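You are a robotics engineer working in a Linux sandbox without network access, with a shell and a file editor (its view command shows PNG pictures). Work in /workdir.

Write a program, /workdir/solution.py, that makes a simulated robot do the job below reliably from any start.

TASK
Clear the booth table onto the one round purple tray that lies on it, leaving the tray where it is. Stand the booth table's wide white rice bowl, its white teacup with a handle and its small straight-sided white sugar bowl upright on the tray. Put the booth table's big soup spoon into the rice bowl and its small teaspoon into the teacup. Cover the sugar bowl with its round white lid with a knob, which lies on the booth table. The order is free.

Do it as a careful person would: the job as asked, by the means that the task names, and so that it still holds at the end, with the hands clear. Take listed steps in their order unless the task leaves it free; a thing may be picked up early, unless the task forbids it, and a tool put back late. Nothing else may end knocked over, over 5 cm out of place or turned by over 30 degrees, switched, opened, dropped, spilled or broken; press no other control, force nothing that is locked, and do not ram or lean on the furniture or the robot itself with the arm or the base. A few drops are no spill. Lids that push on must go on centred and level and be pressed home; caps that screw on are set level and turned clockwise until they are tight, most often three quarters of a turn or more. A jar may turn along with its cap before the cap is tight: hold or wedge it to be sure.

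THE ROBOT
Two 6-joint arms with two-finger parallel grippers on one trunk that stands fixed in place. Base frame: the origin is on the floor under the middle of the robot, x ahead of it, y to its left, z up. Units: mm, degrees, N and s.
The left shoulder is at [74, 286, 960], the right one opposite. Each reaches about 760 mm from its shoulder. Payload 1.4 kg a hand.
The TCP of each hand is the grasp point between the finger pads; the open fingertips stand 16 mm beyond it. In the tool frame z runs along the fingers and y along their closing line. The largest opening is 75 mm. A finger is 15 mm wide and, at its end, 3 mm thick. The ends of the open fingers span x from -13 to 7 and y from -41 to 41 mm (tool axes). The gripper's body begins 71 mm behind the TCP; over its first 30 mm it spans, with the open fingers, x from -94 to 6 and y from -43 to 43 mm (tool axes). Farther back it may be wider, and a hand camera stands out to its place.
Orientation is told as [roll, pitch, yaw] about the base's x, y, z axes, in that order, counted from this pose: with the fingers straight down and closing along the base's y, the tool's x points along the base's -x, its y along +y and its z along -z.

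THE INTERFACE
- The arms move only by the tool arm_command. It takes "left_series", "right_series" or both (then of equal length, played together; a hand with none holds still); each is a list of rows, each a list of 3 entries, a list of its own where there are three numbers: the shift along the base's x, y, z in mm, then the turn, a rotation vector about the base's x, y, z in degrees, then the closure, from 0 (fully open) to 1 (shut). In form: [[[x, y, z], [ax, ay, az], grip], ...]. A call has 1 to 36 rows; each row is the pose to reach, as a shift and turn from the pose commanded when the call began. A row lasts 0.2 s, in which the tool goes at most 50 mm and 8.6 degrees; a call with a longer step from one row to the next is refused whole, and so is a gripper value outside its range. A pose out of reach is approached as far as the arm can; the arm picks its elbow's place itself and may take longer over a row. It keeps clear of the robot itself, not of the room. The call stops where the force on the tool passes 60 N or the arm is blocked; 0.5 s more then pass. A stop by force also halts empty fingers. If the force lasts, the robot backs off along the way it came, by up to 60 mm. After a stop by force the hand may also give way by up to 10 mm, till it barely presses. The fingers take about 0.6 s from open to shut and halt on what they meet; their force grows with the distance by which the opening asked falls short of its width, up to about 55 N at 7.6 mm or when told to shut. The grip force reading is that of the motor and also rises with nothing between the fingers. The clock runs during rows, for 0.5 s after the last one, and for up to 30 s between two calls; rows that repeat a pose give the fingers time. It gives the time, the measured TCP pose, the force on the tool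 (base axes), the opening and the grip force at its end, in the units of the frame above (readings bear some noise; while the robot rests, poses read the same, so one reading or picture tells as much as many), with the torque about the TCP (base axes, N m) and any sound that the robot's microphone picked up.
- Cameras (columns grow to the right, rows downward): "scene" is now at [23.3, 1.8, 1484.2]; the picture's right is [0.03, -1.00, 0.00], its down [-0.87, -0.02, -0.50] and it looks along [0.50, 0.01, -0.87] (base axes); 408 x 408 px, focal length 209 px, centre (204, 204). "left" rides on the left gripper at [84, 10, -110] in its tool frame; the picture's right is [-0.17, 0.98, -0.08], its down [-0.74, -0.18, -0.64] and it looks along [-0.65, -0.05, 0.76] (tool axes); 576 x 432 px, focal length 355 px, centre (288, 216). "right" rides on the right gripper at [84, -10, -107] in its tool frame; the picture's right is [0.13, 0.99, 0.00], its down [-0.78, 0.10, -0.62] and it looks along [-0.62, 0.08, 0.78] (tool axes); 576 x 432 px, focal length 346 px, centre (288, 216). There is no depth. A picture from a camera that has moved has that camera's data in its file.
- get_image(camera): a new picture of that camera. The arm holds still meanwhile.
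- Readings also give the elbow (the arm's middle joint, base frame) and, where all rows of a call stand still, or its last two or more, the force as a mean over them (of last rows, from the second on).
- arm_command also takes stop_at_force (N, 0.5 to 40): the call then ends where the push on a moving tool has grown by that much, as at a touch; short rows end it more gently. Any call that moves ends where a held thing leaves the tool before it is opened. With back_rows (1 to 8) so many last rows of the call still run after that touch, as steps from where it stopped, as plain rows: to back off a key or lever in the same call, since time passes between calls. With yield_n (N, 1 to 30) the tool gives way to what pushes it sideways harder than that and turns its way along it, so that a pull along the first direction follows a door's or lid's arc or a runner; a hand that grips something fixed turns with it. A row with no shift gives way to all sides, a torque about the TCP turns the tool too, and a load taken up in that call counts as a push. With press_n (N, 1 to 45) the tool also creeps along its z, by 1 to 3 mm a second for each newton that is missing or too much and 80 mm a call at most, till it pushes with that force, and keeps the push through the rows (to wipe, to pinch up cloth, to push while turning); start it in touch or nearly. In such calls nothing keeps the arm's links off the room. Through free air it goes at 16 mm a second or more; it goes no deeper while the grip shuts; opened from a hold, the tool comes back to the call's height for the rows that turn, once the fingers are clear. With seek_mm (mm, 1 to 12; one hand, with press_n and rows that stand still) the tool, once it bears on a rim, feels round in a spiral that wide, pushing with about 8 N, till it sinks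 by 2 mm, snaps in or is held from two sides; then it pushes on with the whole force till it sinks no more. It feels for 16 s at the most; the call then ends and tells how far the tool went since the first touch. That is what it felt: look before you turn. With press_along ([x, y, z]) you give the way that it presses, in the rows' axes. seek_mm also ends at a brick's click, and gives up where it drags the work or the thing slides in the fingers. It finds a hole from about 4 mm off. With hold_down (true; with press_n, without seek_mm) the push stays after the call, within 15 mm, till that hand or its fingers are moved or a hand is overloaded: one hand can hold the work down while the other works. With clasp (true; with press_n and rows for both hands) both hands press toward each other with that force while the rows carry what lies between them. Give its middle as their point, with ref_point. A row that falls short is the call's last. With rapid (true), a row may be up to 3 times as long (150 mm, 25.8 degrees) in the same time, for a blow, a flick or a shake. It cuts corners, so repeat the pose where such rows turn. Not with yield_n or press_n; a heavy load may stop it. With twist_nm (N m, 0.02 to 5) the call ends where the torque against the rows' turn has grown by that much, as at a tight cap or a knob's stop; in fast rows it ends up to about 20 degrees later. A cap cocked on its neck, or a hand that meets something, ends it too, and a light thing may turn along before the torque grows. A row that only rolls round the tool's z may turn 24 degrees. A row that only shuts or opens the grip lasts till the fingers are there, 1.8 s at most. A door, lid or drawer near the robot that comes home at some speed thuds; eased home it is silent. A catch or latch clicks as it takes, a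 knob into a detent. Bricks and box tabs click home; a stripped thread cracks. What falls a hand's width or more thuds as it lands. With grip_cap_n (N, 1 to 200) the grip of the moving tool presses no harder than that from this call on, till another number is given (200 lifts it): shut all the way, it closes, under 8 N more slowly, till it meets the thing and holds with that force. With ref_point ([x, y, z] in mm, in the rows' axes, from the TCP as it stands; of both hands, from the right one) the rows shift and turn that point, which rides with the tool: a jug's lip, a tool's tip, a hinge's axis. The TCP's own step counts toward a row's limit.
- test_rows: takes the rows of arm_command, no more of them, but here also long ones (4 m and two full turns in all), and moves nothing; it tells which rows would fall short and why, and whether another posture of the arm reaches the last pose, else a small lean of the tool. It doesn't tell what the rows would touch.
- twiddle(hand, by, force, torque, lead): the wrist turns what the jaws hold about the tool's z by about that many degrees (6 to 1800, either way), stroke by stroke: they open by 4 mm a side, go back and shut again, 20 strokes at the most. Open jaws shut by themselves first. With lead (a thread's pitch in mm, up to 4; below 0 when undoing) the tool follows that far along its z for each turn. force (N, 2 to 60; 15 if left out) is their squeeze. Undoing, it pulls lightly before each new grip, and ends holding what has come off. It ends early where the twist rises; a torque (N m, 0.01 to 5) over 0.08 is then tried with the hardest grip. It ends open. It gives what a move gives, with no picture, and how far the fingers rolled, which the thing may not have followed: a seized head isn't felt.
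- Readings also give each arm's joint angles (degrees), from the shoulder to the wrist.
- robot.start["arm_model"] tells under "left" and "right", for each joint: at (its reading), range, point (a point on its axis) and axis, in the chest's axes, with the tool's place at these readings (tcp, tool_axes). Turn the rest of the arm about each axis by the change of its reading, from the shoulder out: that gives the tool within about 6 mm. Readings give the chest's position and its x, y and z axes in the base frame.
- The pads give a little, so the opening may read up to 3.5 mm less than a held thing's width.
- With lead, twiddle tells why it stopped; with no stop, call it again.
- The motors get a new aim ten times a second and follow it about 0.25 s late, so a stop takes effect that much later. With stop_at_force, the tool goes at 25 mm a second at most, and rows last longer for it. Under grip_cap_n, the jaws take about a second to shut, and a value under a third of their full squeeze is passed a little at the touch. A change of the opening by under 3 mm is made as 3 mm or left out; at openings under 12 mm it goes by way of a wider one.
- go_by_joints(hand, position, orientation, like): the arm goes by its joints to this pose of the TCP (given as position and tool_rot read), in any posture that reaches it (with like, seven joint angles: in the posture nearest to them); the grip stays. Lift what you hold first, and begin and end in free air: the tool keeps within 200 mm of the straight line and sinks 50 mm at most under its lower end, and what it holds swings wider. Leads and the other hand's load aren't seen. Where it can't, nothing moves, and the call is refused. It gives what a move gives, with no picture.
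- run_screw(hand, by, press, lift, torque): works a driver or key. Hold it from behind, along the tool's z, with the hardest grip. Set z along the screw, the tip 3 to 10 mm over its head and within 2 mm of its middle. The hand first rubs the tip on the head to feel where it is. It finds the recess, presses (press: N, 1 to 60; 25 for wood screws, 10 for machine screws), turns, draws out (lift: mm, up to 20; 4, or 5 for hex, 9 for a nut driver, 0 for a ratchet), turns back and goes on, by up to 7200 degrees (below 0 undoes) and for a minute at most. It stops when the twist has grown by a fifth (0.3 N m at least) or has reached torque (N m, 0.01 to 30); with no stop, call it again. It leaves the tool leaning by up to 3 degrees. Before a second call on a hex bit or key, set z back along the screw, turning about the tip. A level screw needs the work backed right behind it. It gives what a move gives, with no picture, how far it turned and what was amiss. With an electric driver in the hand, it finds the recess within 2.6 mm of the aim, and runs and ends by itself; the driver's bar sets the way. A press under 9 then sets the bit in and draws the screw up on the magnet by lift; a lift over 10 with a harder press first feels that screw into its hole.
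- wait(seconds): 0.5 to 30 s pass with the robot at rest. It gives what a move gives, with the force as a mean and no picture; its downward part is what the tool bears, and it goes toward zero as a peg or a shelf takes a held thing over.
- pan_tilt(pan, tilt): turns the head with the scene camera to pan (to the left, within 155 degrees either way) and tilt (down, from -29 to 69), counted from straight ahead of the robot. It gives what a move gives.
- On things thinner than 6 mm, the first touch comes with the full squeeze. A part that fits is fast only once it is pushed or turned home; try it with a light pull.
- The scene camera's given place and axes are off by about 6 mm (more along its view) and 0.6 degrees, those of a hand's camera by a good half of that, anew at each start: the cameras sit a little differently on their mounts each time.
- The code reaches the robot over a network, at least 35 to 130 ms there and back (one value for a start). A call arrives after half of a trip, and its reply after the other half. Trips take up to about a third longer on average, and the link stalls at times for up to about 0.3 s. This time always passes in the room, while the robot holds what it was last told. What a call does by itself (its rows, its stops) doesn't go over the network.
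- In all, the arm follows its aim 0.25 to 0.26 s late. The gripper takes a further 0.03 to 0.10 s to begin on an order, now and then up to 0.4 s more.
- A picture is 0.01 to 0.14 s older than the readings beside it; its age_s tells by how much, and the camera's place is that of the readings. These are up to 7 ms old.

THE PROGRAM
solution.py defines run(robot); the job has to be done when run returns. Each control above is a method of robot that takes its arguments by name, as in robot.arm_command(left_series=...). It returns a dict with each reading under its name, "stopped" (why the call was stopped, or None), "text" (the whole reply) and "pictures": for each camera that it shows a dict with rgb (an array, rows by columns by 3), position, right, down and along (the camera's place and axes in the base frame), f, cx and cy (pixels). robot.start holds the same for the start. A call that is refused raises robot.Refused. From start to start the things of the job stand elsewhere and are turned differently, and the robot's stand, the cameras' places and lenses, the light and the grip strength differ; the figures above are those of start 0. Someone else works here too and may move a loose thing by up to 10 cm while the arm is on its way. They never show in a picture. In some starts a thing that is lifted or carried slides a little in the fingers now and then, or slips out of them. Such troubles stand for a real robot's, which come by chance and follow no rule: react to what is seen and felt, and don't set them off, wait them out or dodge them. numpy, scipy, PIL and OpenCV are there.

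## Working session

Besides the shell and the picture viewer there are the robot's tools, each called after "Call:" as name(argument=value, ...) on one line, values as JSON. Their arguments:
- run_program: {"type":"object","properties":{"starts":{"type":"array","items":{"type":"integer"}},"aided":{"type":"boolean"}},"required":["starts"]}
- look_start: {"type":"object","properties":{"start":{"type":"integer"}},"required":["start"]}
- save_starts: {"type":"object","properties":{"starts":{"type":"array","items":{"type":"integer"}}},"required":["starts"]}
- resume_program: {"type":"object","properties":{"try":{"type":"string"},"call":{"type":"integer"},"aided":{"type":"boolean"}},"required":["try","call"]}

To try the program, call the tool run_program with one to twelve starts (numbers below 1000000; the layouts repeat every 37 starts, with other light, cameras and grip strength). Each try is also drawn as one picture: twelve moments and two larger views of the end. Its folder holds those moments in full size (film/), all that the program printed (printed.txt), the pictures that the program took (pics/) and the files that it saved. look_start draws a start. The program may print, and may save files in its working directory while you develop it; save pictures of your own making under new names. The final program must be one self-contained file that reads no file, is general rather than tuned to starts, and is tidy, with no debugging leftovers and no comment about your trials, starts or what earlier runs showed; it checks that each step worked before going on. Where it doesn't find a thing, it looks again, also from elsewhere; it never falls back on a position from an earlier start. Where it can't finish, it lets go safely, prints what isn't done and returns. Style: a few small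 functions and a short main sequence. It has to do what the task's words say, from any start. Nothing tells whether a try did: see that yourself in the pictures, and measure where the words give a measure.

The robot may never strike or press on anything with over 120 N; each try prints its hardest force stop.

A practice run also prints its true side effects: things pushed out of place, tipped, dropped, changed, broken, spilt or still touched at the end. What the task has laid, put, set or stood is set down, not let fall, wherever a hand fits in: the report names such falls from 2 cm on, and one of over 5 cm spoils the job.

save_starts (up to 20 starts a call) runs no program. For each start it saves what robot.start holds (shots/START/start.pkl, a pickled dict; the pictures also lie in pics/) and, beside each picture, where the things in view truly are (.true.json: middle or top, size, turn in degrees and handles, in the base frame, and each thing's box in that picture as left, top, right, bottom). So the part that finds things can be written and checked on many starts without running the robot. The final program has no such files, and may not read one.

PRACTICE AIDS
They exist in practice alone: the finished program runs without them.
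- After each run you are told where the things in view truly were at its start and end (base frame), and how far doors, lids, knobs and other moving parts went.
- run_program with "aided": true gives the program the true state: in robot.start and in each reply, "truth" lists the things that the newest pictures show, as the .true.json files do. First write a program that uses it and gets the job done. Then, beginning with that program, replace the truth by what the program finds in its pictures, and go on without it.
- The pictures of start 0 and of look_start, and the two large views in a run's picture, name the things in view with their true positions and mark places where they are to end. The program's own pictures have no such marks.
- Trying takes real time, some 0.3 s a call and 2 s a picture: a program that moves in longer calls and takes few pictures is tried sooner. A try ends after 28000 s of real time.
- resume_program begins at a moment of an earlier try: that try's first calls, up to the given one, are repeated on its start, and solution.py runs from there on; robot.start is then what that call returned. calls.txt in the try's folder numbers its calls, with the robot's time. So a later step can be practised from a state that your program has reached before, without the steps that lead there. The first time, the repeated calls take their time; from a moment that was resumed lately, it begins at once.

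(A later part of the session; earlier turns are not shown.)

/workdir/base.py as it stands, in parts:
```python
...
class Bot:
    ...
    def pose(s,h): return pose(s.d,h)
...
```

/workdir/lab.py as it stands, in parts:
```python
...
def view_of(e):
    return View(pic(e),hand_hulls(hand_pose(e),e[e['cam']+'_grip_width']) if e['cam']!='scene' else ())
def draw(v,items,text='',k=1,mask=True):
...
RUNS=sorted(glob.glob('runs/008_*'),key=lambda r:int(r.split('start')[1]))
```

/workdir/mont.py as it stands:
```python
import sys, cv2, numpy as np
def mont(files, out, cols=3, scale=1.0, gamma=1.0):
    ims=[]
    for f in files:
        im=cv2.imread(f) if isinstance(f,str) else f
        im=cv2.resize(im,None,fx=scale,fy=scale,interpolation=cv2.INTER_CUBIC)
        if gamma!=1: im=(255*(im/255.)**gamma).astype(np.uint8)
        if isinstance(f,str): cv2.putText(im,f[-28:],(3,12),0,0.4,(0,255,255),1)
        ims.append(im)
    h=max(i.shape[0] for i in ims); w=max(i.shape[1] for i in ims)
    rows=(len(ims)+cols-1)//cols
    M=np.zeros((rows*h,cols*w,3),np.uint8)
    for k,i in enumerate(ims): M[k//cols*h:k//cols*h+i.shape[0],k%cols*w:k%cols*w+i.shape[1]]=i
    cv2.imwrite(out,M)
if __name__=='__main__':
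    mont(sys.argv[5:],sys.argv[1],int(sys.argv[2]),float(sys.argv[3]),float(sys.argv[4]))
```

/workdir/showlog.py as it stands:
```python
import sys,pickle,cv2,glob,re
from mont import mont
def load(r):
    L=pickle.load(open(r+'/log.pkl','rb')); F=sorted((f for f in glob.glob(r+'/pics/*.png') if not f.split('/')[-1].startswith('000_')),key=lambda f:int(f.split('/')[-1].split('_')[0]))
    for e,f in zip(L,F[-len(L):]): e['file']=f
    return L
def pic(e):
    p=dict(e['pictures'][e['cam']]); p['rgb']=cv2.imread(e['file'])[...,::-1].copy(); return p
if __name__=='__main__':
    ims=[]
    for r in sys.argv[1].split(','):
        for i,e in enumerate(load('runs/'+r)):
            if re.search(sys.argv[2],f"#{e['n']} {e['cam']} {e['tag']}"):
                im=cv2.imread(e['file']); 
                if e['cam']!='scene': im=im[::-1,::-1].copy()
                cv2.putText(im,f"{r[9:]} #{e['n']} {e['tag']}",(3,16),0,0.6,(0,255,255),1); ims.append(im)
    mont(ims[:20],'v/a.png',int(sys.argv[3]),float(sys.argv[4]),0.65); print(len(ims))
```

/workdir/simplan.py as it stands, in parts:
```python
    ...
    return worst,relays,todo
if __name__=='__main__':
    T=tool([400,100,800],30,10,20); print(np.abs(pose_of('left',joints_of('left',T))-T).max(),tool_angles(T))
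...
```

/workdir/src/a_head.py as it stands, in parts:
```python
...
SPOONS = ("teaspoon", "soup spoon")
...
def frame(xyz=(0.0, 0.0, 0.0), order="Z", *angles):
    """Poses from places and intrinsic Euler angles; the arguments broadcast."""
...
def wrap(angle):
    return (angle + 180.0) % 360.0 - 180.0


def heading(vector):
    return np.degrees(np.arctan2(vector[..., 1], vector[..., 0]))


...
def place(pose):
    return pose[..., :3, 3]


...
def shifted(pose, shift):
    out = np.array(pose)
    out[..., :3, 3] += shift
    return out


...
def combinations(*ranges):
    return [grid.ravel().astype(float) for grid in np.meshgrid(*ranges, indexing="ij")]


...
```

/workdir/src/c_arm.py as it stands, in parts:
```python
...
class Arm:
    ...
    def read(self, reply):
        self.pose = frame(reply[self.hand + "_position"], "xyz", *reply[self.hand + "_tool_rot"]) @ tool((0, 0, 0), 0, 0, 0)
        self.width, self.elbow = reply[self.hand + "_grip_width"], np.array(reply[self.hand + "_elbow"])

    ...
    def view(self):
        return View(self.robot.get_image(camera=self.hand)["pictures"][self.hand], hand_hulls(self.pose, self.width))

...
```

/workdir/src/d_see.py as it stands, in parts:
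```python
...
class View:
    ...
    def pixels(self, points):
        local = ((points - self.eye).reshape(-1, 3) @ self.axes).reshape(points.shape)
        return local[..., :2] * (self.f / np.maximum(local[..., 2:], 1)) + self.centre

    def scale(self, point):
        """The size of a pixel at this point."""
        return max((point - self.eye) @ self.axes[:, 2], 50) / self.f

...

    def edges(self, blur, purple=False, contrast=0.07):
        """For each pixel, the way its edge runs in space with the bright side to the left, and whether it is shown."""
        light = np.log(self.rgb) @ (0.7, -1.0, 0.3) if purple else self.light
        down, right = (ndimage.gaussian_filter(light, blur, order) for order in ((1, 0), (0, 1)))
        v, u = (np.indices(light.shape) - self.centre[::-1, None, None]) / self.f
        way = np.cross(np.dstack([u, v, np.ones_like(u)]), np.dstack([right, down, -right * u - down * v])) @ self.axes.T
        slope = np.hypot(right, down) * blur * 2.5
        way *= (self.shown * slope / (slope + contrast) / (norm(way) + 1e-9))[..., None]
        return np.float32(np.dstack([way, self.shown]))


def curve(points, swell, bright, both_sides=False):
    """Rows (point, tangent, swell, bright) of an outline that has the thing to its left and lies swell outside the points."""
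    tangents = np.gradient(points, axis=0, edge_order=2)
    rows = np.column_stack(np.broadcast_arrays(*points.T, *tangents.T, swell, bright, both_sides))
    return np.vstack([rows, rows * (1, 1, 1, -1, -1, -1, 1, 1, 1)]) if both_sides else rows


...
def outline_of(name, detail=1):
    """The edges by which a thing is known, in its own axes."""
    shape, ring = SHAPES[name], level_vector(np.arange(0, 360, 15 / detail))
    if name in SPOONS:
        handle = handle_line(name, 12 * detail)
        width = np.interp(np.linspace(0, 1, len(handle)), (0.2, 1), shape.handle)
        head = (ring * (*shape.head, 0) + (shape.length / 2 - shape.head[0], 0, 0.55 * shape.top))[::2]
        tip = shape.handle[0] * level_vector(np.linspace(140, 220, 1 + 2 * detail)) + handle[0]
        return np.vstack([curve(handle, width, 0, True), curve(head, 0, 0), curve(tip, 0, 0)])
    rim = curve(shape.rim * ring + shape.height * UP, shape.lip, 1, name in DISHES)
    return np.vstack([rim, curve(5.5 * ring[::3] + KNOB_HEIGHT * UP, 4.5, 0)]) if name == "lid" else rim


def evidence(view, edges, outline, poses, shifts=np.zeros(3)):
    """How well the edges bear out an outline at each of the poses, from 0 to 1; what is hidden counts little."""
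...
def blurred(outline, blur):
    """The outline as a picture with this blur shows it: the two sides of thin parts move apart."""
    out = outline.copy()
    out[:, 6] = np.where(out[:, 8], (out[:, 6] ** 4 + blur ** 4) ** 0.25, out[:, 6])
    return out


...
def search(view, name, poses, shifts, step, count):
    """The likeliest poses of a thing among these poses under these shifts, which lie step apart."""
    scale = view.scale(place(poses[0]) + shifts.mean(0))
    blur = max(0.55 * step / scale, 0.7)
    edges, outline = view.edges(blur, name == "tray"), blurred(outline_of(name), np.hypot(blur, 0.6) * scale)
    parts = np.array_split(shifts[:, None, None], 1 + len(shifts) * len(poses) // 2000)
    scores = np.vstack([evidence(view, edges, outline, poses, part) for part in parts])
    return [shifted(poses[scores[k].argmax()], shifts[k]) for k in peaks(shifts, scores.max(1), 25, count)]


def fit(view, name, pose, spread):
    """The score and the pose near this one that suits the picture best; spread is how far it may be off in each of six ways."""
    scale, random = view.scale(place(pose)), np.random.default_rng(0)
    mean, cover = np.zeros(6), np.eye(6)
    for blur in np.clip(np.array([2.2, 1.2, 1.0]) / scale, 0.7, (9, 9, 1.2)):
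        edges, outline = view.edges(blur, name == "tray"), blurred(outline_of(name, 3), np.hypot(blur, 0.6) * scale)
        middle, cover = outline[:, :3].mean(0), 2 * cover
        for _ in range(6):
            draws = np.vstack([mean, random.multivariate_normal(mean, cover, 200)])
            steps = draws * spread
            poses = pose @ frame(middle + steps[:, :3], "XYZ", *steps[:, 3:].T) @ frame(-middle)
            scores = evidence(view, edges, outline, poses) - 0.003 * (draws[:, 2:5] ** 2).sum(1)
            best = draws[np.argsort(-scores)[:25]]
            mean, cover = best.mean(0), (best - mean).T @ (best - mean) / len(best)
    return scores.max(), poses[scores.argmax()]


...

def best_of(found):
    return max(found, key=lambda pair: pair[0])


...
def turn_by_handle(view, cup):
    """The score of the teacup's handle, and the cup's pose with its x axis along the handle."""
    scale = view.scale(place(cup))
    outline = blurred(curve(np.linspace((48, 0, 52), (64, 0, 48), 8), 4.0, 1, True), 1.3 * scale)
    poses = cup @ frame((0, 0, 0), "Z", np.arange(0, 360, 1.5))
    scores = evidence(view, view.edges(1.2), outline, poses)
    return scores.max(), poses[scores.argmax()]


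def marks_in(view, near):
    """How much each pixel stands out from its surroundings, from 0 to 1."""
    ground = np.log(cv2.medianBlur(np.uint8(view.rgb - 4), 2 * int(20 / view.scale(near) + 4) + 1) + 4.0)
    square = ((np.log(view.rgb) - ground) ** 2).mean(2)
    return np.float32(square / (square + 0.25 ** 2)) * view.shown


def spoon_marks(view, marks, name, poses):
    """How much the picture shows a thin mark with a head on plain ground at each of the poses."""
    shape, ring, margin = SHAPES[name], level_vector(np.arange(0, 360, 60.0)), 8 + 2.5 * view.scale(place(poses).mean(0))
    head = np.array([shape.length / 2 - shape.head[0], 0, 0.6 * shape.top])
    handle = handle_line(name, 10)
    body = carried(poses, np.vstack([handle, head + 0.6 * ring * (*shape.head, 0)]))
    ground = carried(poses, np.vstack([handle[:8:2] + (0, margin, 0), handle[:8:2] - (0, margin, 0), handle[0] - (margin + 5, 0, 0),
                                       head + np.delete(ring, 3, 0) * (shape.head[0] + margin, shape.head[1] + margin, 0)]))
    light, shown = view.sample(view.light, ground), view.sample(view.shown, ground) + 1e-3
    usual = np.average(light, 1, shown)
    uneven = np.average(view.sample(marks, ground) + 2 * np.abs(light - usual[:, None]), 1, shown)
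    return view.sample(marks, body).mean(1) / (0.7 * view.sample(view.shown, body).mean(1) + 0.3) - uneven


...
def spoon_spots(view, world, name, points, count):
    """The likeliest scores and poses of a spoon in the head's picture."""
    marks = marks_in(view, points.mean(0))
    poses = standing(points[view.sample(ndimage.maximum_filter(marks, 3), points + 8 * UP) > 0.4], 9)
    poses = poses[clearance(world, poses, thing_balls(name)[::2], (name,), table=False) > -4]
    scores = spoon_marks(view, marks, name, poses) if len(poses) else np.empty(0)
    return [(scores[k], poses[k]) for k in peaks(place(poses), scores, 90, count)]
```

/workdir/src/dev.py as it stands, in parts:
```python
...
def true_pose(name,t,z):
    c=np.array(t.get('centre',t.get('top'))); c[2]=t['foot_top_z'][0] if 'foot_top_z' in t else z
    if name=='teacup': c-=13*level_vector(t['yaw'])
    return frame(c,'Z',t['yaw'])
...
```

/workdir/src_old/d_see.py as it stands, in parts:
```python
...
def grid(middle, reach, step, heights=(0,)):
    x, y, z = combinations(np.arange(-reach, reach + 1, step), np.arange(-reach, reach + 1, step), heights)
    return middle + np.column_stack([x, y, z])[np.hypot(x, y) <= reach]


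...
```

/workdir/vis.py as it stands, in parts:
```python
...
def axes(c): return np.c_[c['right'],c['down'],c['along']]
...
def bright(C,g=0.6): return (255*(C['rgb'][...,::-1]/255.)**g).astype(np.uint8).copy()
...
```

View /workdir/v/a.png

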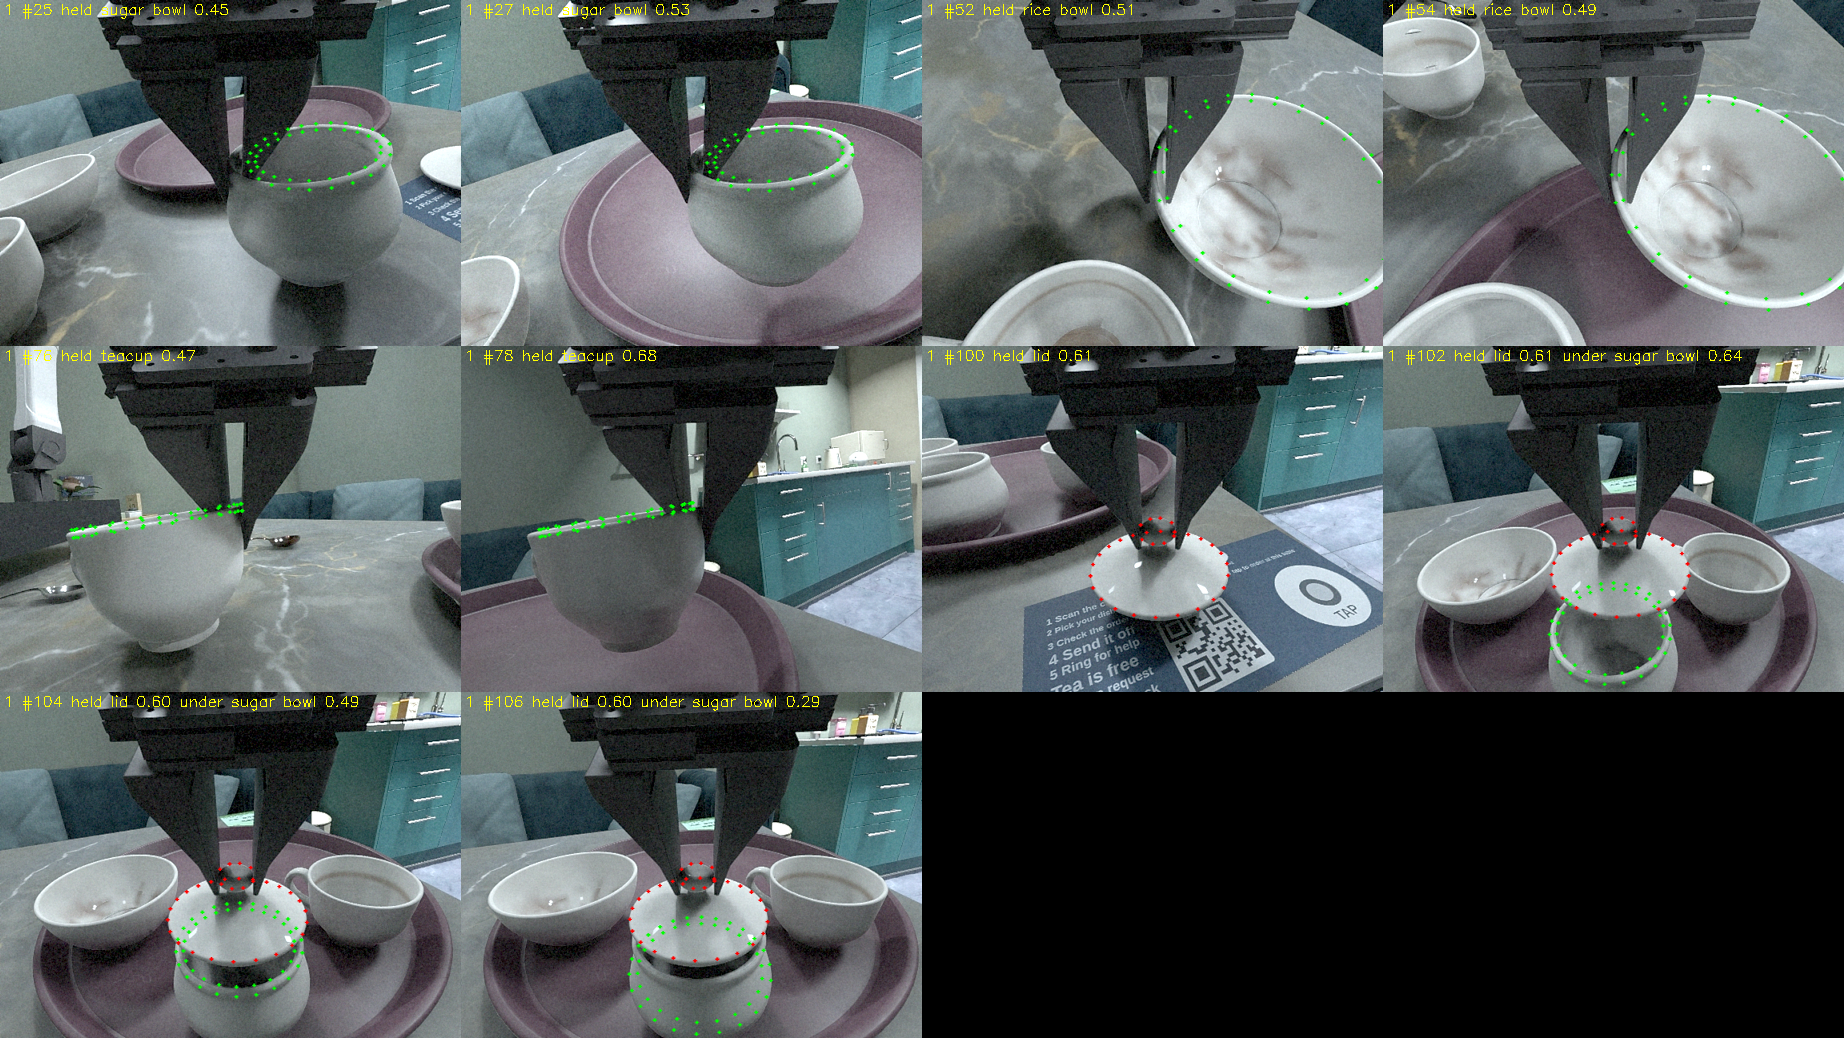

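View /workdir/runs/012_start1/film.png

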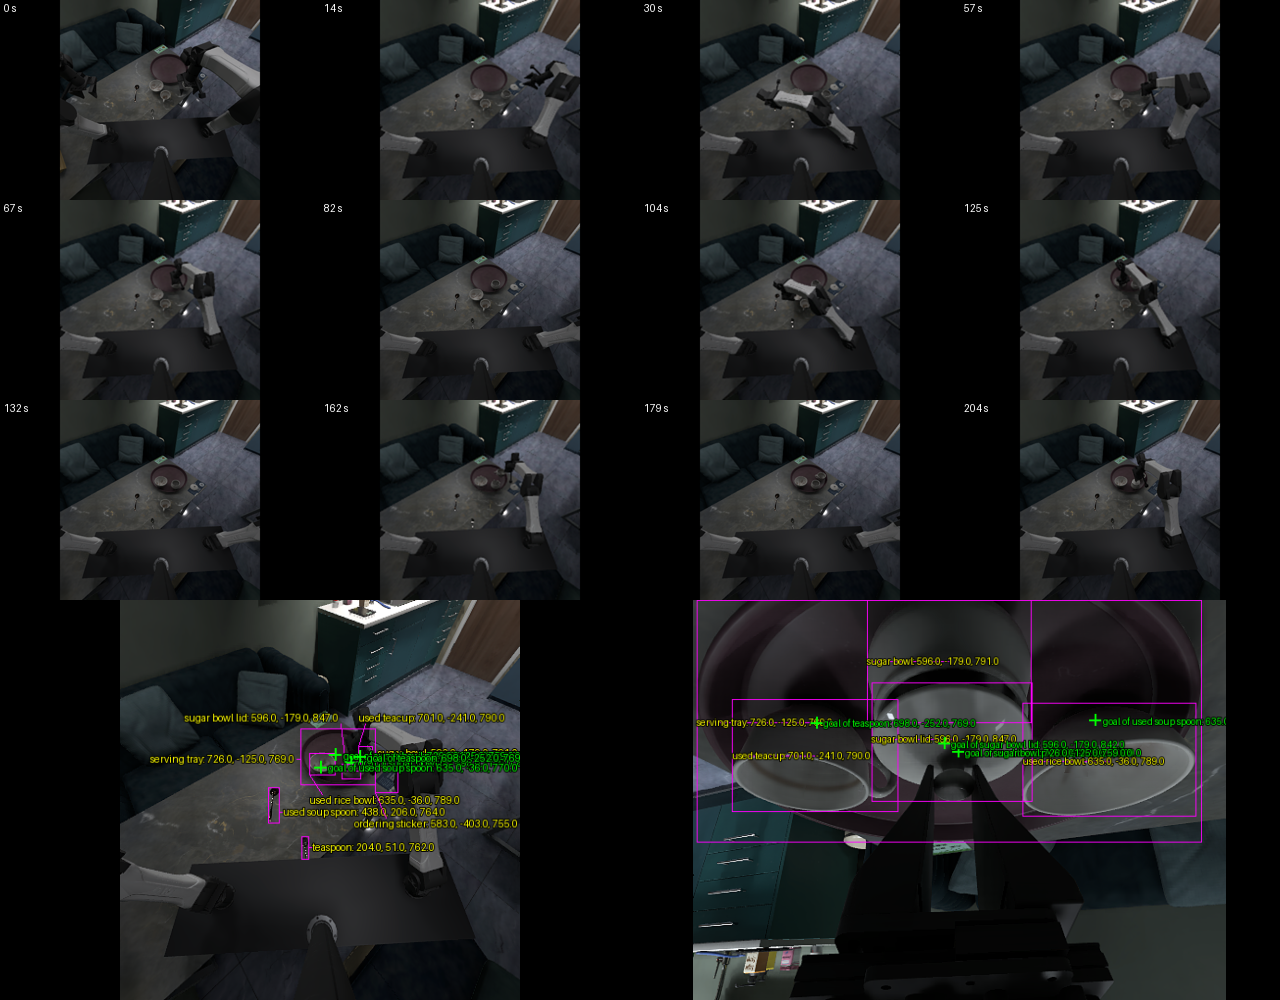

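```bash
cd /workdir && cp -r src src_012 && python3 - <<'EOF'
import re
s=open('src/d_see.py').read()
a=s.index('def fit(view'); b=s.index('def best_of')
s=s[:a]+'''def fit(view, name, pose, spread, pivot=None):
    """The score and the pose near this one that suits the picture best; spread is how far it may be off in each of six ways."""
    scale, random = view.scale(place(pose)), np.random.default_rng(0)
    mean, cover = np.zeros(6), np.eye(6)
    pivot = outline_of(name)[:, :3].mean(0) if pivot is None else pivot
    for blur in np.clip(np.array([2.2, 1.2, 1.0]) / scale, 0.7, (9, 9, 1.2)):
        edges, outline = view.edges(blur, name == "tray"), blurred(outline_of(name, 3), np.hypot(blur, 0.6) * scale)
        cover = 2 * cover
        for _ in range(6):
            draws = np.clip(np.vstack([mean, random.multivariate_normal(mean, cover, 200)]), -3.5, 3.5)
            steps = draws * spread
            poses = pose @ frame(pivot + steps[:, :3], "XYZ", *steps[:, 3:].T) @ frame(-pivot)
            scores = evidence(view, edges, outline, poses) - draws ** 2 @ (0.001, 0.001, 0.003, 0.003, 0.003, 0.001)
            best = draws[np.argsort(-scores)[:25]]
            mean, cover = best.mean(0), (best - mean).T @ (best - mean) / len(best)
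    return scores.max(), poses[scores.argmax()]


def find(view, name, near, reach, turn=180):
    """The score and pose of a thing in a hand's picture, within this reach and turn of a pose."""
    if name in SPOONS:
        turns, heights, spread = np.arange(-turn, turn, 5), (0,), (5, 2, 6, 0, 2, 3)
        groups = [near @ frame((0, 0, 0), "Z", part) for part in (turns[abs(turns) < 90], turns[abs(turns) >= 90]) if len(part)]
    else:
        groups, heights, spread = [near[None]], (-14, -5, 4, 13, 22), (4, 4, 6, 3, 3, 0)
    step = 6 if name == "tray" else 3
    guesses = [guess for poses in groups for guess in search(view, name, poses, grid(0, reach, step, heights), step, 3)]
    return best_of(fit(view, name, guess, spread) for guess in guesses)


def find_tipped(view, name, near, pivot, reach):
    """The score and pose of a round thing that may have tipped about a point in its own axes and slid a little."""
    tipped = near @ frame(pivot, "XY", *combinations(range(-24, 25, 4), range(-24, 25, 4))) @ frame(-pivot)
    guesses = [near, *search(view, name, tipped, grid(0, reach, 3, (-6, -3, 0, 3, 6)), 3, 1)]
    steady, moved = (fit(view, name, guess, (2, 2, 2, 4, 4, 0), pivot) for guess in guesses)
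    return moved if moved[0] > steady[0] + 0.08 else steady


'''+s[b:]
open('src/d_see.py','w').write(s)
EOF
cat > t_held.py <<'EOF'
from lab import *
ims=[]
for r in sorted(glob.glob('runs/'+sys.argv[1])):
    tr=open(r+'/trace.txt').read()
    for e in load(r):
        for n,P,s,w in e['found']:
            if w=='observe' and n in SPOONS:
                v=view_of(e); t=e['T'][n]; near=true_pose(n,t,750); near=shifted(near,(8,-9,-10))
                t0=time.time(); sc,Q=find(v,n,near,60)
                print(r,e['n'],n,'%.2f'%sc,place(Q)-place(near),wrap(heading(Q[:3,0])-t['yaw']),'%.1fs'%(time.time()-t0))
                ims.append(draw(v,[(n,Q,(0,255,0))],f"{e['n']} {sc:.2f}"))
mont(ims,'v/a.png',2)
EOF
python3 t_held.py '012_*'
```

```text
runs/012_start0 9 soup spoon 0.46 [-11.7   1.5   0. ] 3.4734818579085243 1.0s
runs/012_start0 11 teaspoon 0.47 [-12.7   4.6 -11. ] 4.89931570463645 1.0s
runs/012_start1 9 soup spoon 0.52 [-8.7 22.4  3.7] -3.5392345481132566 1.0s
runs/012_start1 11 teaspoon 0.13 [ 50.9 -17.2  -9.4] -170.5928776470375 1.0s
```

View /workdir/v/a.png

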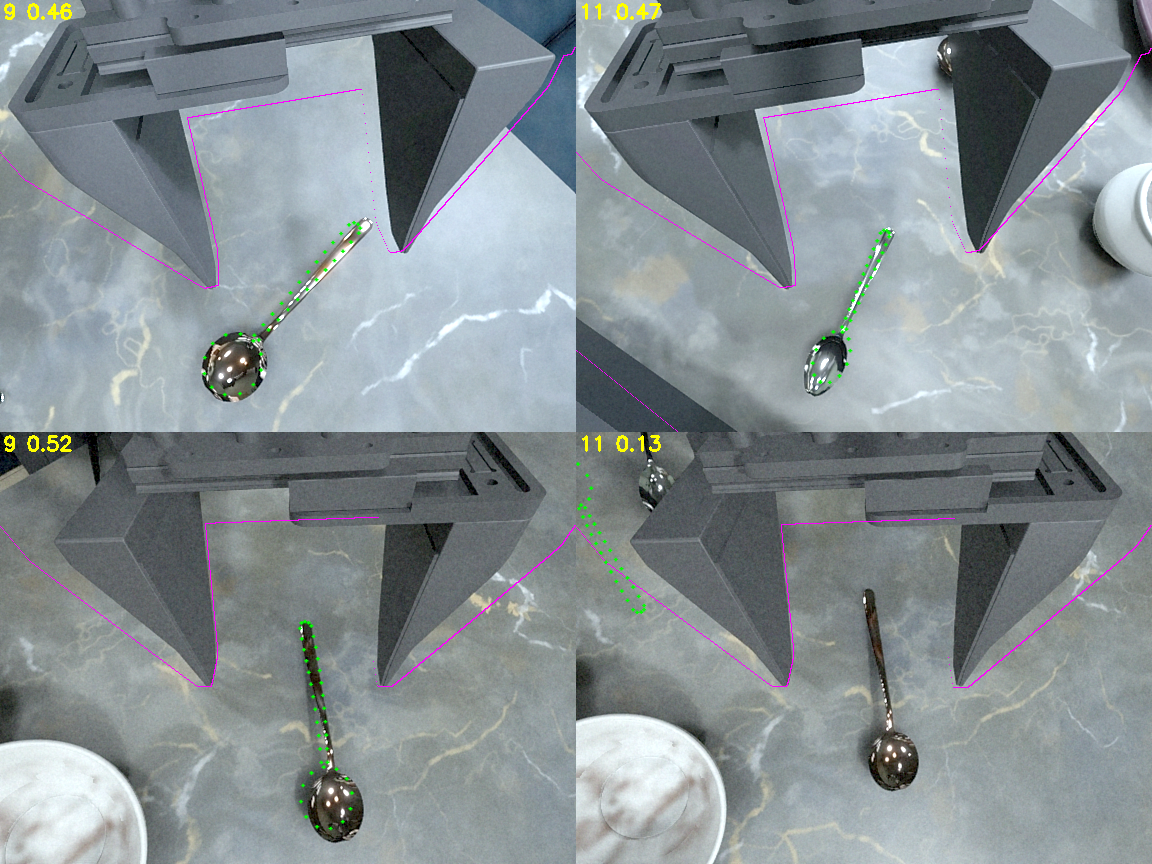

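```bash
cd /workdir && cat t_hand.py; python3 - <<'EOF'
from lab import *
for e in load(RUNS[0]): print(e['n'],e['cam'],e['tag'])
EOF
```

```text
from lab import *
ims=[]
for r in RUNS:
    for e in load(r):
        if e['cam']=='scene' or not re.search(sys.argv[1],e['tag']): continue
        n=e['tag'].rsplit(' ',1)[0]; T=true_pose(n,e['T'][n],0); v=view_of(e); t=time.time()
        s,P=find(v,n,place(T)+(7,-5,3),45); H=SHAPES[n].top*UP
        txt='%s %s %.2f'%(r[14:],e['tag'],s)
        print(txt,(carried(P,H[None])-carried(T,H[None]))[0],'tilt %.1f'%tilt(P),'yaw %.0f'%wrap(heading(P[:3,0])-heading(T[:3,0])) if n in SPOONS else '','%.1fs'%(time.time()-t))
        ims.append((s,draw(v,[(n,P,(0,255,0))],txt)))
mont([i for s,i in sorted(ims,key=lambda a:a[0])[:12]],'v/a.png',4,0.8)
4 scene 
6 left rice bowl far
8 left rice bowl near
12 right teacup far
14 right teacup near
18 right sugar bowl far
20 right sugar bowl near
24 right lid far
26 right lid near
30 left teaspoon far
33 left soup spoon far
35 left soup spoon near
```

```bash
cd /workdir && cat > t_marks.py <<'EOF'
from lab import *
def cases():
    for r in RUNS+sorted(glob.glob('runs/01[2-9]_*')):
        for e in load(r):
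            if e['cam']=='scene': continue
            for n in SPOONS:
                if re.search('^(observe )?'+n,e['tag']) and n in e['T']: yield r,e,n
if __name__=='__main__':
  ims=[]
  for r,e,n in cases():
    v=view_of(e); T=true_pose(n,e['T'][n],750); c=v.pixels(place(T)[None])[0].astype(int)
    if not(0<c[0]<576 and 0<c[1]<432): continue
    m=marks_in(v,place(T)); k=2*int(1.5/v.scale(place(T)))+1
    m2=cv2.morphologyEx(m,cv2.MORPH_CLOSE,cv2.getStructuringElement(cv2.MORPH_ELLIPSE,(k,k)))
    im=draw(v,[],'',1,False)[::-1,::-1]
    R=int(105/v.scale(place(T)))
    cut=lambda a: cv2.resize(cv2.getRectSubPix(np.ascontiguousarray(a),(2*R,2*R),tuple(map(float,c))),(230,230))
    ims+= [cut(im),cut(np.uint8(np.dstack([m2]*3)*255))]
  print(len(ims)); mont(ims[:48],'v/a.png',8); mont(ims[48:96],'v/b.png',8)
EOF
python3 t_marks.py
```

```text
86
```

View /workdir/v/a.png

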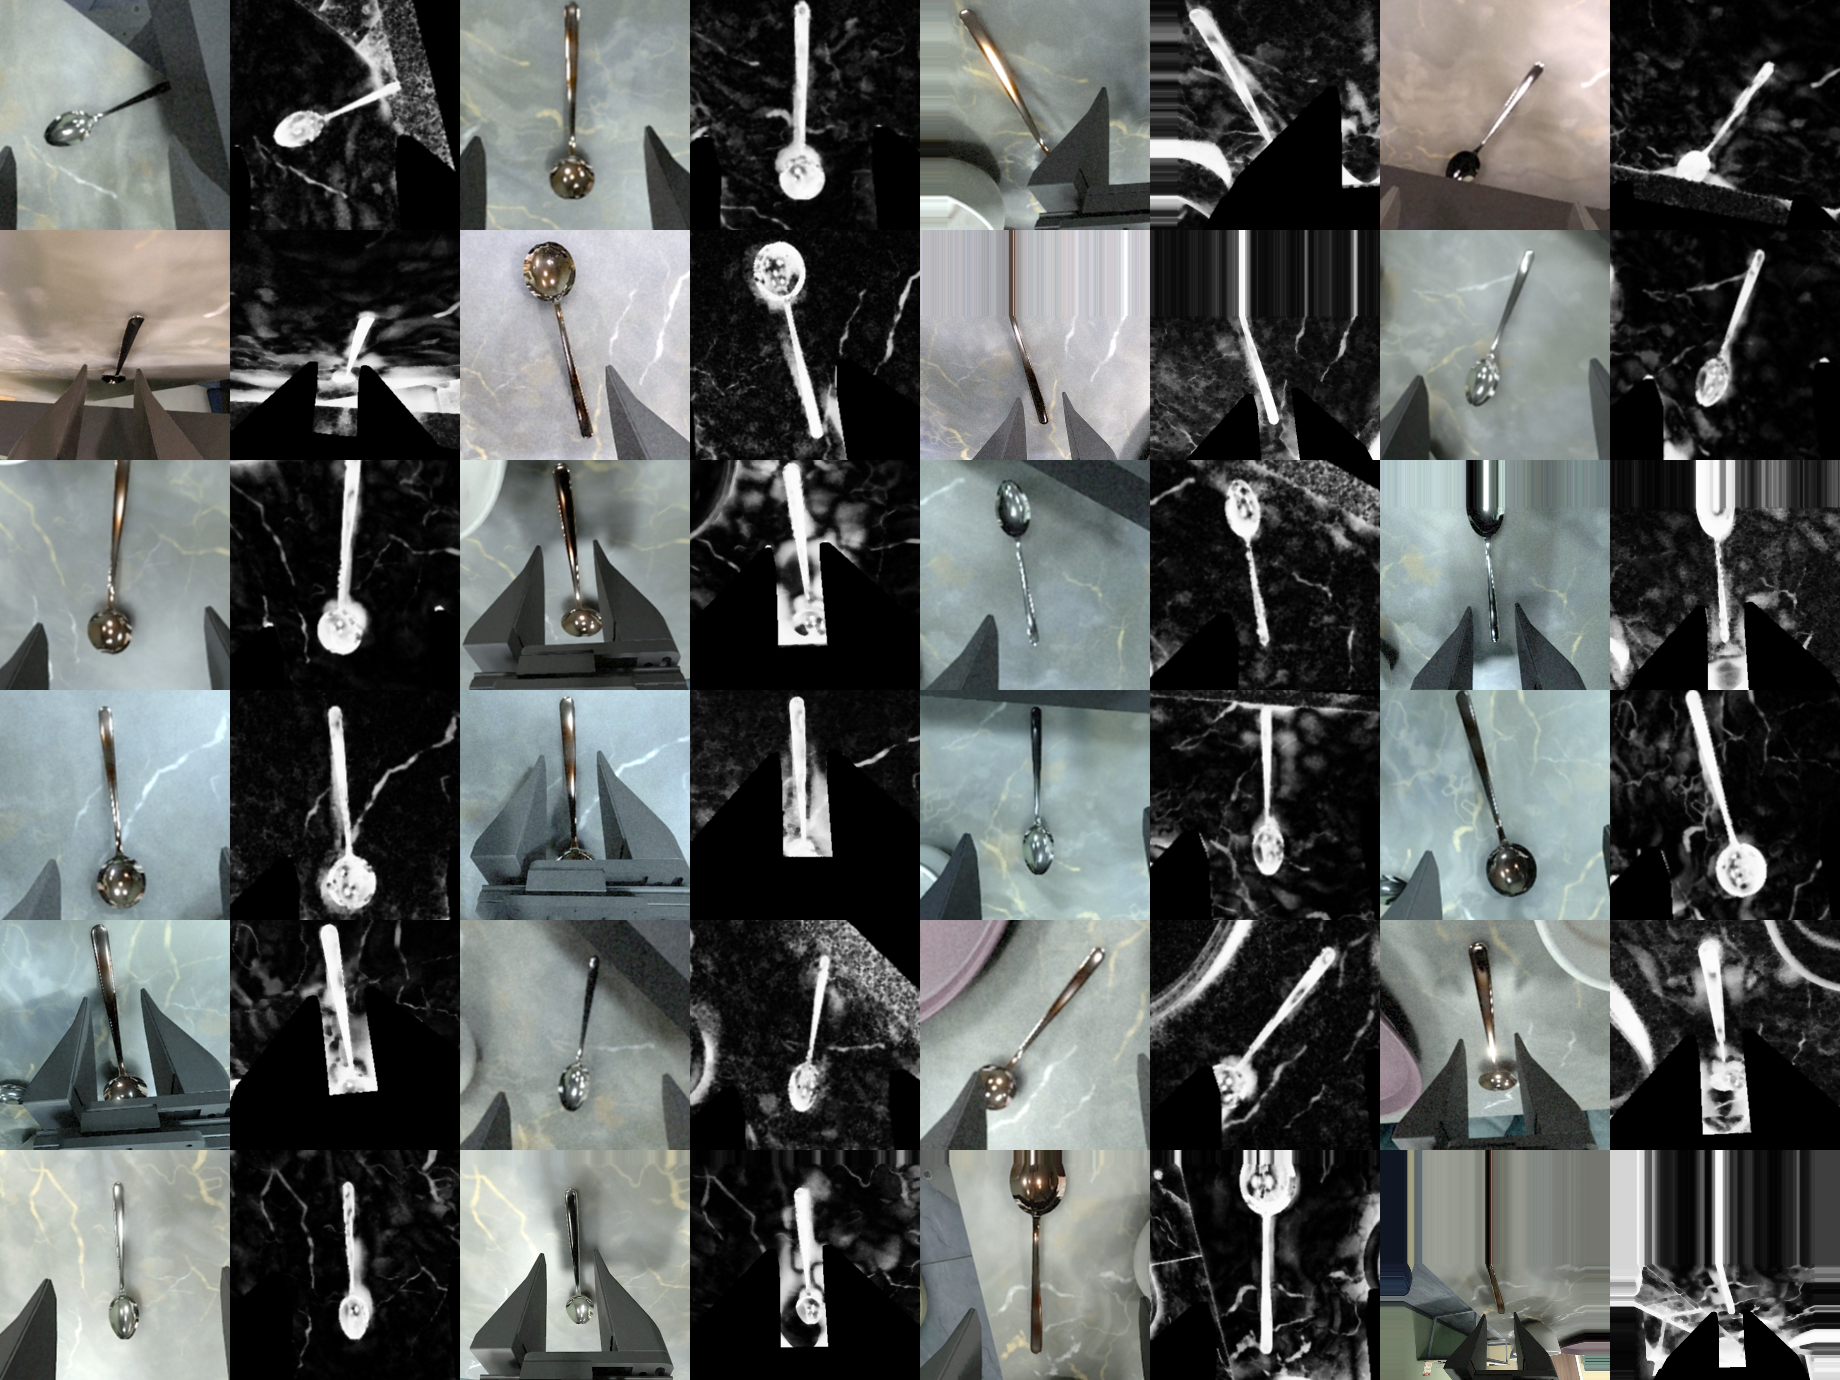

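View /workdir/v/b.png

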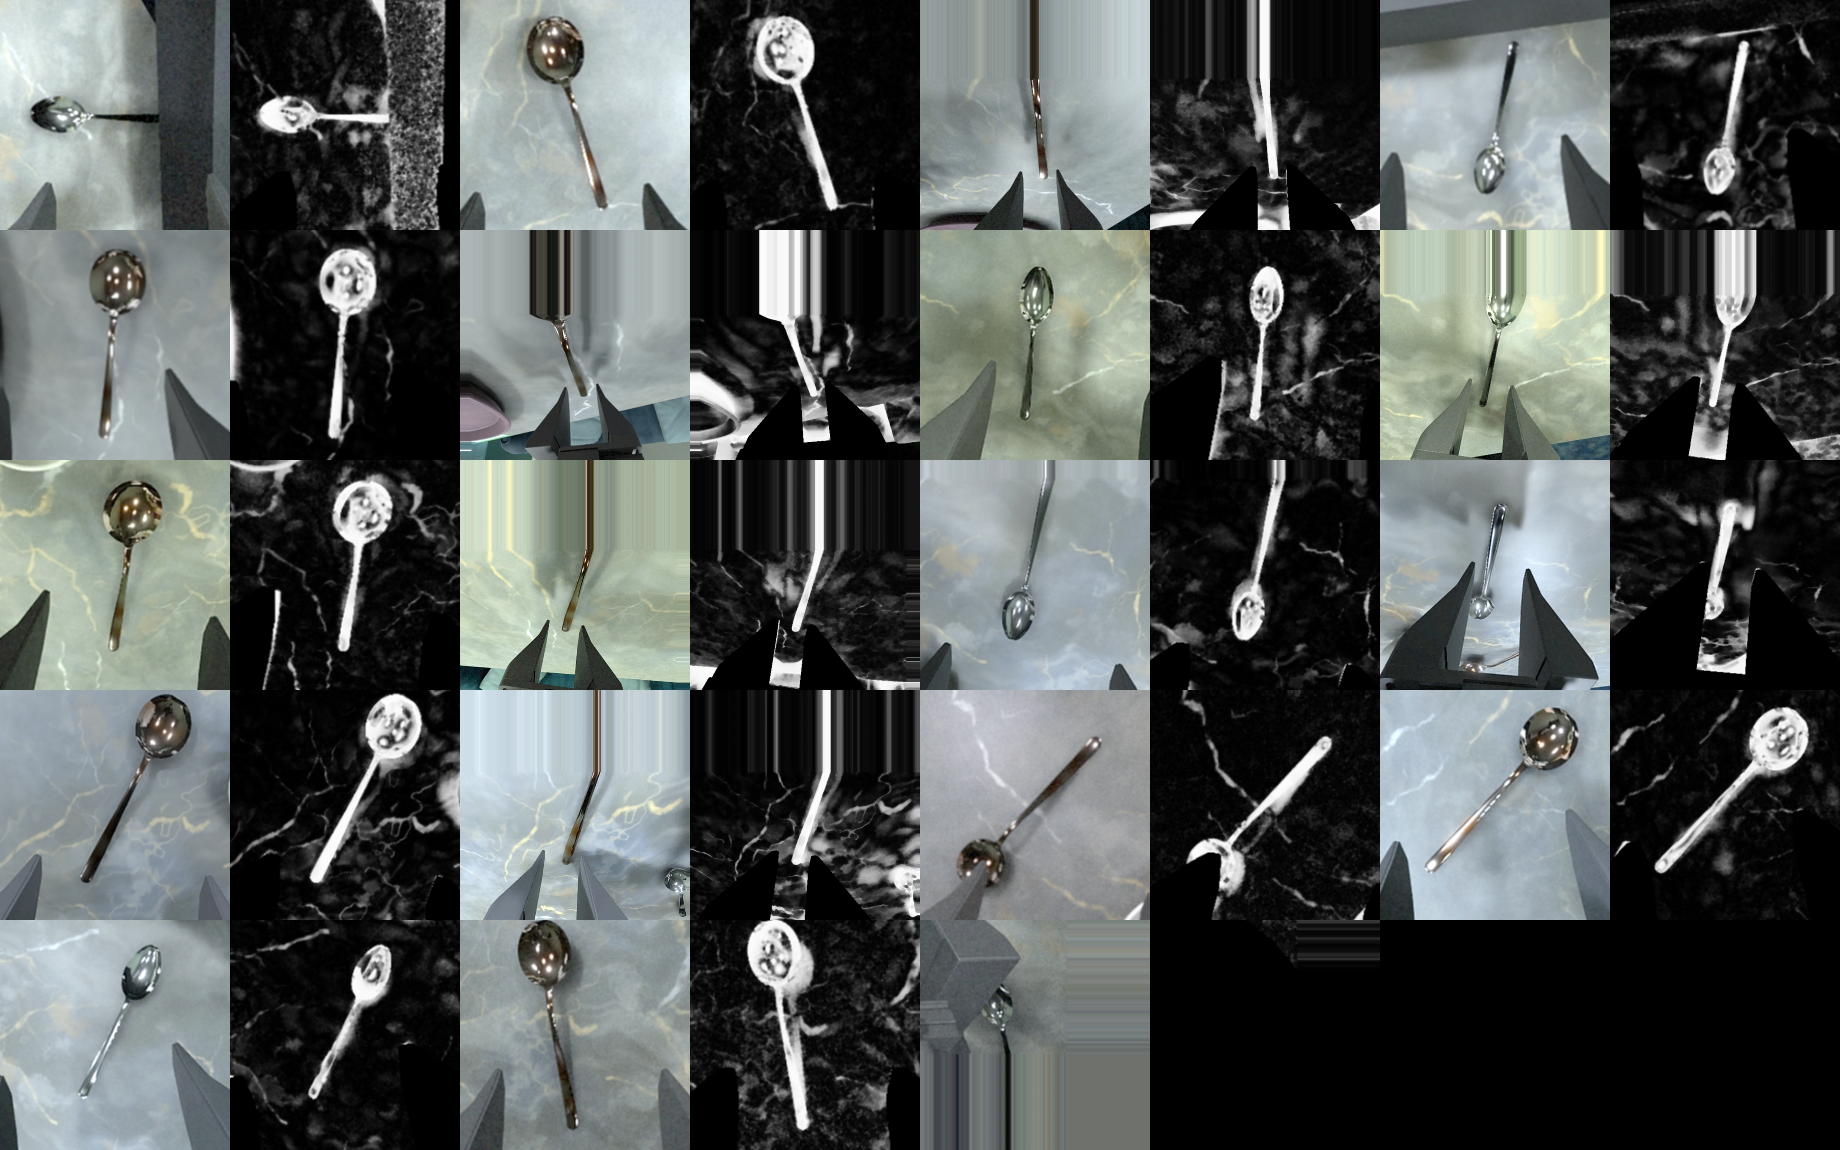

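```bash
cd /workdir && python3 - <<'EOF'
s=open('src/d_see.py').read()
a=s.index('    def edges(self'); b=s.index('        down, right = ')
s=s[:a]+'''    def marks(self, scale, level=0.25):
        """How much each pixel stands out from its surroundings, from 0 to 1."""
        ground = np.log(cv2.medianBlur(np.uint8(self.rgb - 4), 2 * int(20 / scale + 4) + 1) + 4.0)
        square = ((np.log(self.rgb) - ground) ** 2).mean(2)
        return np.float32(square / (square + level ** 2))

    def showing(self, name, scale):
        """An image in which the named thing is bright."""
        if name in SPOONS:
            return 0.2 * ndimage.grey_closing(self.marks(scale, 0.35), 2 * int(1.2 / scale) + 1)
        return np.log(self.rgb) @ (0.7, -1.0, 0.3) if name == "tray" else self.light

    def edges(self, light, blur, contrast=0.07):
        """For each pixel, the way its edge runs in space with the bright side to the left, and whether it is shown."""
'''+s[b:]
s=s.replace('view.edges(blur, name == "tray"), blurred(outline_of(name), ','view.edges(view.showing(name, scale), blur), blurred(outline_of(name), ')
s=s.replace('view.edges(blur, name == "tray"), blurred(outline_of(name, 3)','view.edges(light, blur), blurred(outline_of(name, 3)')
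s=s.replace('''    mean, cover = np.zeros(6), np.eye(6)
''','''    mean, cover, light = np.zeros(6), np.eye(6), view.showing(name, scale)
''')
s=s.replace('view.edges(1.2)','view.edges(view.light, 1.2)')
s=s.replace('curve(handle, width, 0, True), curve(head, 0, 0), curve(tip, 0, 0)','curve(handle, width, 1, True), curve(head, 0.5, 1), curve(tip, 0.5, 1)')
a=s.index('def marks_in'); b=s.index('def spoon_marks')
s=s[:a]+s[b:]
s=s.replace('marks = marks_in(view, points.mean(0))','marks = view.marks(view.scale(points.mean(0))) * view.shown')
s=s.replace('return max((point - self.eye) @ self.axes[:, 2], 50) / self.f','return max((point - self.eye) @ self.axes[:, 2], 90) / self.f')
open('src/d_see.py','w').write(s)
EOF
cat > t_spoon.py <<'EOF'
from t_marks import *
ims=[]; rng=np.random.default_rng(1)
for r,e,n in cases():
    v=view_of(e); T=true_pose(n,e['T'][n],750); c=v.pixels(place(T)[None])[0].astype(int)
    if not(0<c[0]<576 and 0<c[1]<432): continue
    near='near' in e['tag']
    N=shifted(T,rng.normal(0,6,3))@frame((0,0,0),'Z',rng.normal(0,5))
    t=time.time(); s,P=find(v,n,N,*((30,25) if near else (60,180)))
    o=[x for x in SPOONS if x!=n][0]; so=0 if near else find(v,o,N,60)[0]
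    sf=max(find(v,n,shifted(N,k*(60 if near else 110)*N[:3,1]),*((30,25) if near else (60,180)))[0] for k in (-1,1))
    print(r[5:],e['tag'][:22],'%.2f other %.2f false %.2f'%(s,so,sf),(place(P)-place(T))@T[:3,:3],'yaw %.0f'%wrap(heading(P[:3,0])-heading(T[:3,0])))
    im=draw(v,[(n,P,(0,255,0))],'',1,False)[::-1,::-1]; R=min(int(105/v.scale(place(T))),215); c=np.clip(c,R,(576-R,432-R))
    im=cv2.resize(cv2.getRectSubPix(np.ascontiguousarray(im),(2*R,2*R),tuple(map(float,c))),(270,270)); cv2.putText(im,'%.2f'%s,(3,18),0,0.65,(0,255,255),2); ims.append(im)
mont(ims[:42],'v/a.png',7)
EOF
python3 t_spoon.py
```

```text
008_start1 teaspoon far 0.51 other 0.27 false 0.22 [ -4.2  -5.1 -11.6] yaw -0
008_start1 soup spoon far 0.50 other 0.35 false 0.22 [-1.5 -3.1 -2.5] yaw 0
008_start1 soup spoon near 0.28 other 0.00 false 0.14 [-0.5  3.6 -1.4] yaw 2
008_start2 teaspoon far 0.50 other 0.29 false 0.26 [9.9 3.6 6.1] yaw -3
008_start2 teaspoon near 0.43 other 0.00 false 0.13 [21.6  6.3  2.4] yaw -3
008_start2 soup spoon far 0.57 other 0.39 false 0.18 [-0.8  7.7 -6.8] yaw 3
008_start2 soup spoon near 0.43 other 0.00 false 0.12 [ 0.5 11.1 -7.6] yaw 4
008_start3 teaspoon far 0.54 other 0.30 false 0.19 [-13.9   0.9   2.5] yaw 1
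008_start3 soup spoon far 0.52 other 0.37 false 0.16 [-11.6   0.1  -2.1] yaw 1
008_start3 soup spoon near 0.39 other 0.00 false 0.17 [ -1.7  -0.2 -17.5] yaw 1
008_start4 teaspoon far 0.59 other 0.32 false 0.16 [ 8.3 11.2  1.5] yaw 1
008_start4 teaspoon near 0.47 other 0.00 false 0.06 [ 3.6  4.1 -2.3] yaw 1
008_start4 soup spoon far 0.55 other 0.41 false 0.14 [ 5.4 -1.7 -4.5] yaw 0
008_start4 soup spoon near 0.42 other 0.00 false 0.12 [-2.  -2.8  2. ] yaw -0
008_start6 teaspoon far 0.57 other 0.36 false 0.20 [-10.    2.9   5.4] yaw 0
008_start6 soup spoon far 0.61 other 0.40 false 0.37 [-5.6 -1.   4.7] yaw 0
008_start6 soup spoon near 0.43 other 0.00 false 0.10 [-2.6  1.2 -4.1] yaw 1
008_start7 teaspoon far 0.57 other 0.34 false 0.21 [-1.2  6.8 -6.8] yaw -1
008_start7 soup spoon far 0.48 other 0.43 false 0.21 [ -0.5  -1.8 -18.8] yaw -0
008_start7 soup spoon near 0.35 other 0.00 false 0.22 [ 3.3 -4.2 -9.2] yaw -1
008_start9 teaspoon far 0.56 other 0.32 false 0.15 [ 1.6  5.6 -4.2] yaw -1
008_start9 teaspoon near 0.37 other 0.00 false 0.07 [3.1 2.1 1.3] yaw -0
008_start9 soup spoon far 0.59 other 0.41 false 0.29 [ 1.  -2.6 -1.1] yaw 0
008_start9 soup spoon near 0.39 other 0.00 false 0.12 [-9.4  2.  -2.1] yaw 2
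008_start10 teaspoon far 0.52 other 0.24 false 0.25 [  3.4   1.3 -12.9] yaw -0
008_start10 soup spoon far 0.61 other 0.39 false 0.20 [-9.6  1.7  3.8] yaw -1
008_start10 soup spoon near 0.49 other 0.00 false 0.06 [-8.  -2.9  0.7] yaw -0
008_start13 teaspoon far 0.58 other 0.32 false 0.13 [  3.2   3.7 -12.2] yaw 1
008_start13 soup spoon far 0.60 other 0.43 false 0.25 [-11.8   1.7   1. ] yaw 2
008_start13 soup spoon near 0.41 other 0.00 false 0.11 [-16.9   4.9  -4. ] yaw 3
008_start15 teaspoon far 0.60 other 0.32 false 0.15 [-6.7  3.1 -8.1] yaw 0
008_start15 teaspoon near 0.52 other 0.00 false 0.06 [-9.5  0.4 -6.8] yaw -0
008_start15 soup spoon far 0.61 other 0.43 false 0.24 [-6.1 -5.9 -2.7] yaw 0
008_start15 soup spoon near 0.50 other 0.00 false 0.05 [-10.8  -4.2  -3.5] yaw 1
008_start20 teaspoon far 0.58 other 0.37 false 0.15 [-9.8 -6.9 -0.6] yaw -4
008_start20 teaspoon near 0.42 other 0.00 false 0.09 [ 1.5 -7.5 -6.2] yaw -4
008_start20 soup spoon far 0.63 other 0.45 false 0.23 [ 9.5 -6.1 -2.4] yaw -4
008_start20 soup spoon near 0.38 other 0.00 false 0.10 [-0.9 -7.6 -9. ] yaw -4
008_start26 soup spoon far 0.49 other 0.41 false 0.14 [ 8.7  2.1 -4.3] yaw 1
012_start0 observe soup spoon 0.5 0.53 other 0.37 false 0.17 [3.6 4.5 8.2] yaw 3
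012_start0 observe teaspoon 0.40  0.53 other 0.31 false 0.11 [6.6 3.4 6.6] yaw 2
012_start1 observe soup spoon 0.5 0.49 other 0.35 false 0.17 [3.  9.9 9. ] yaw -1
012_start1 observe teaspoon 0.50  0.04 other 0.05 false 0.06 [ 51.1 -20.5  -1. ] yaw -170
```

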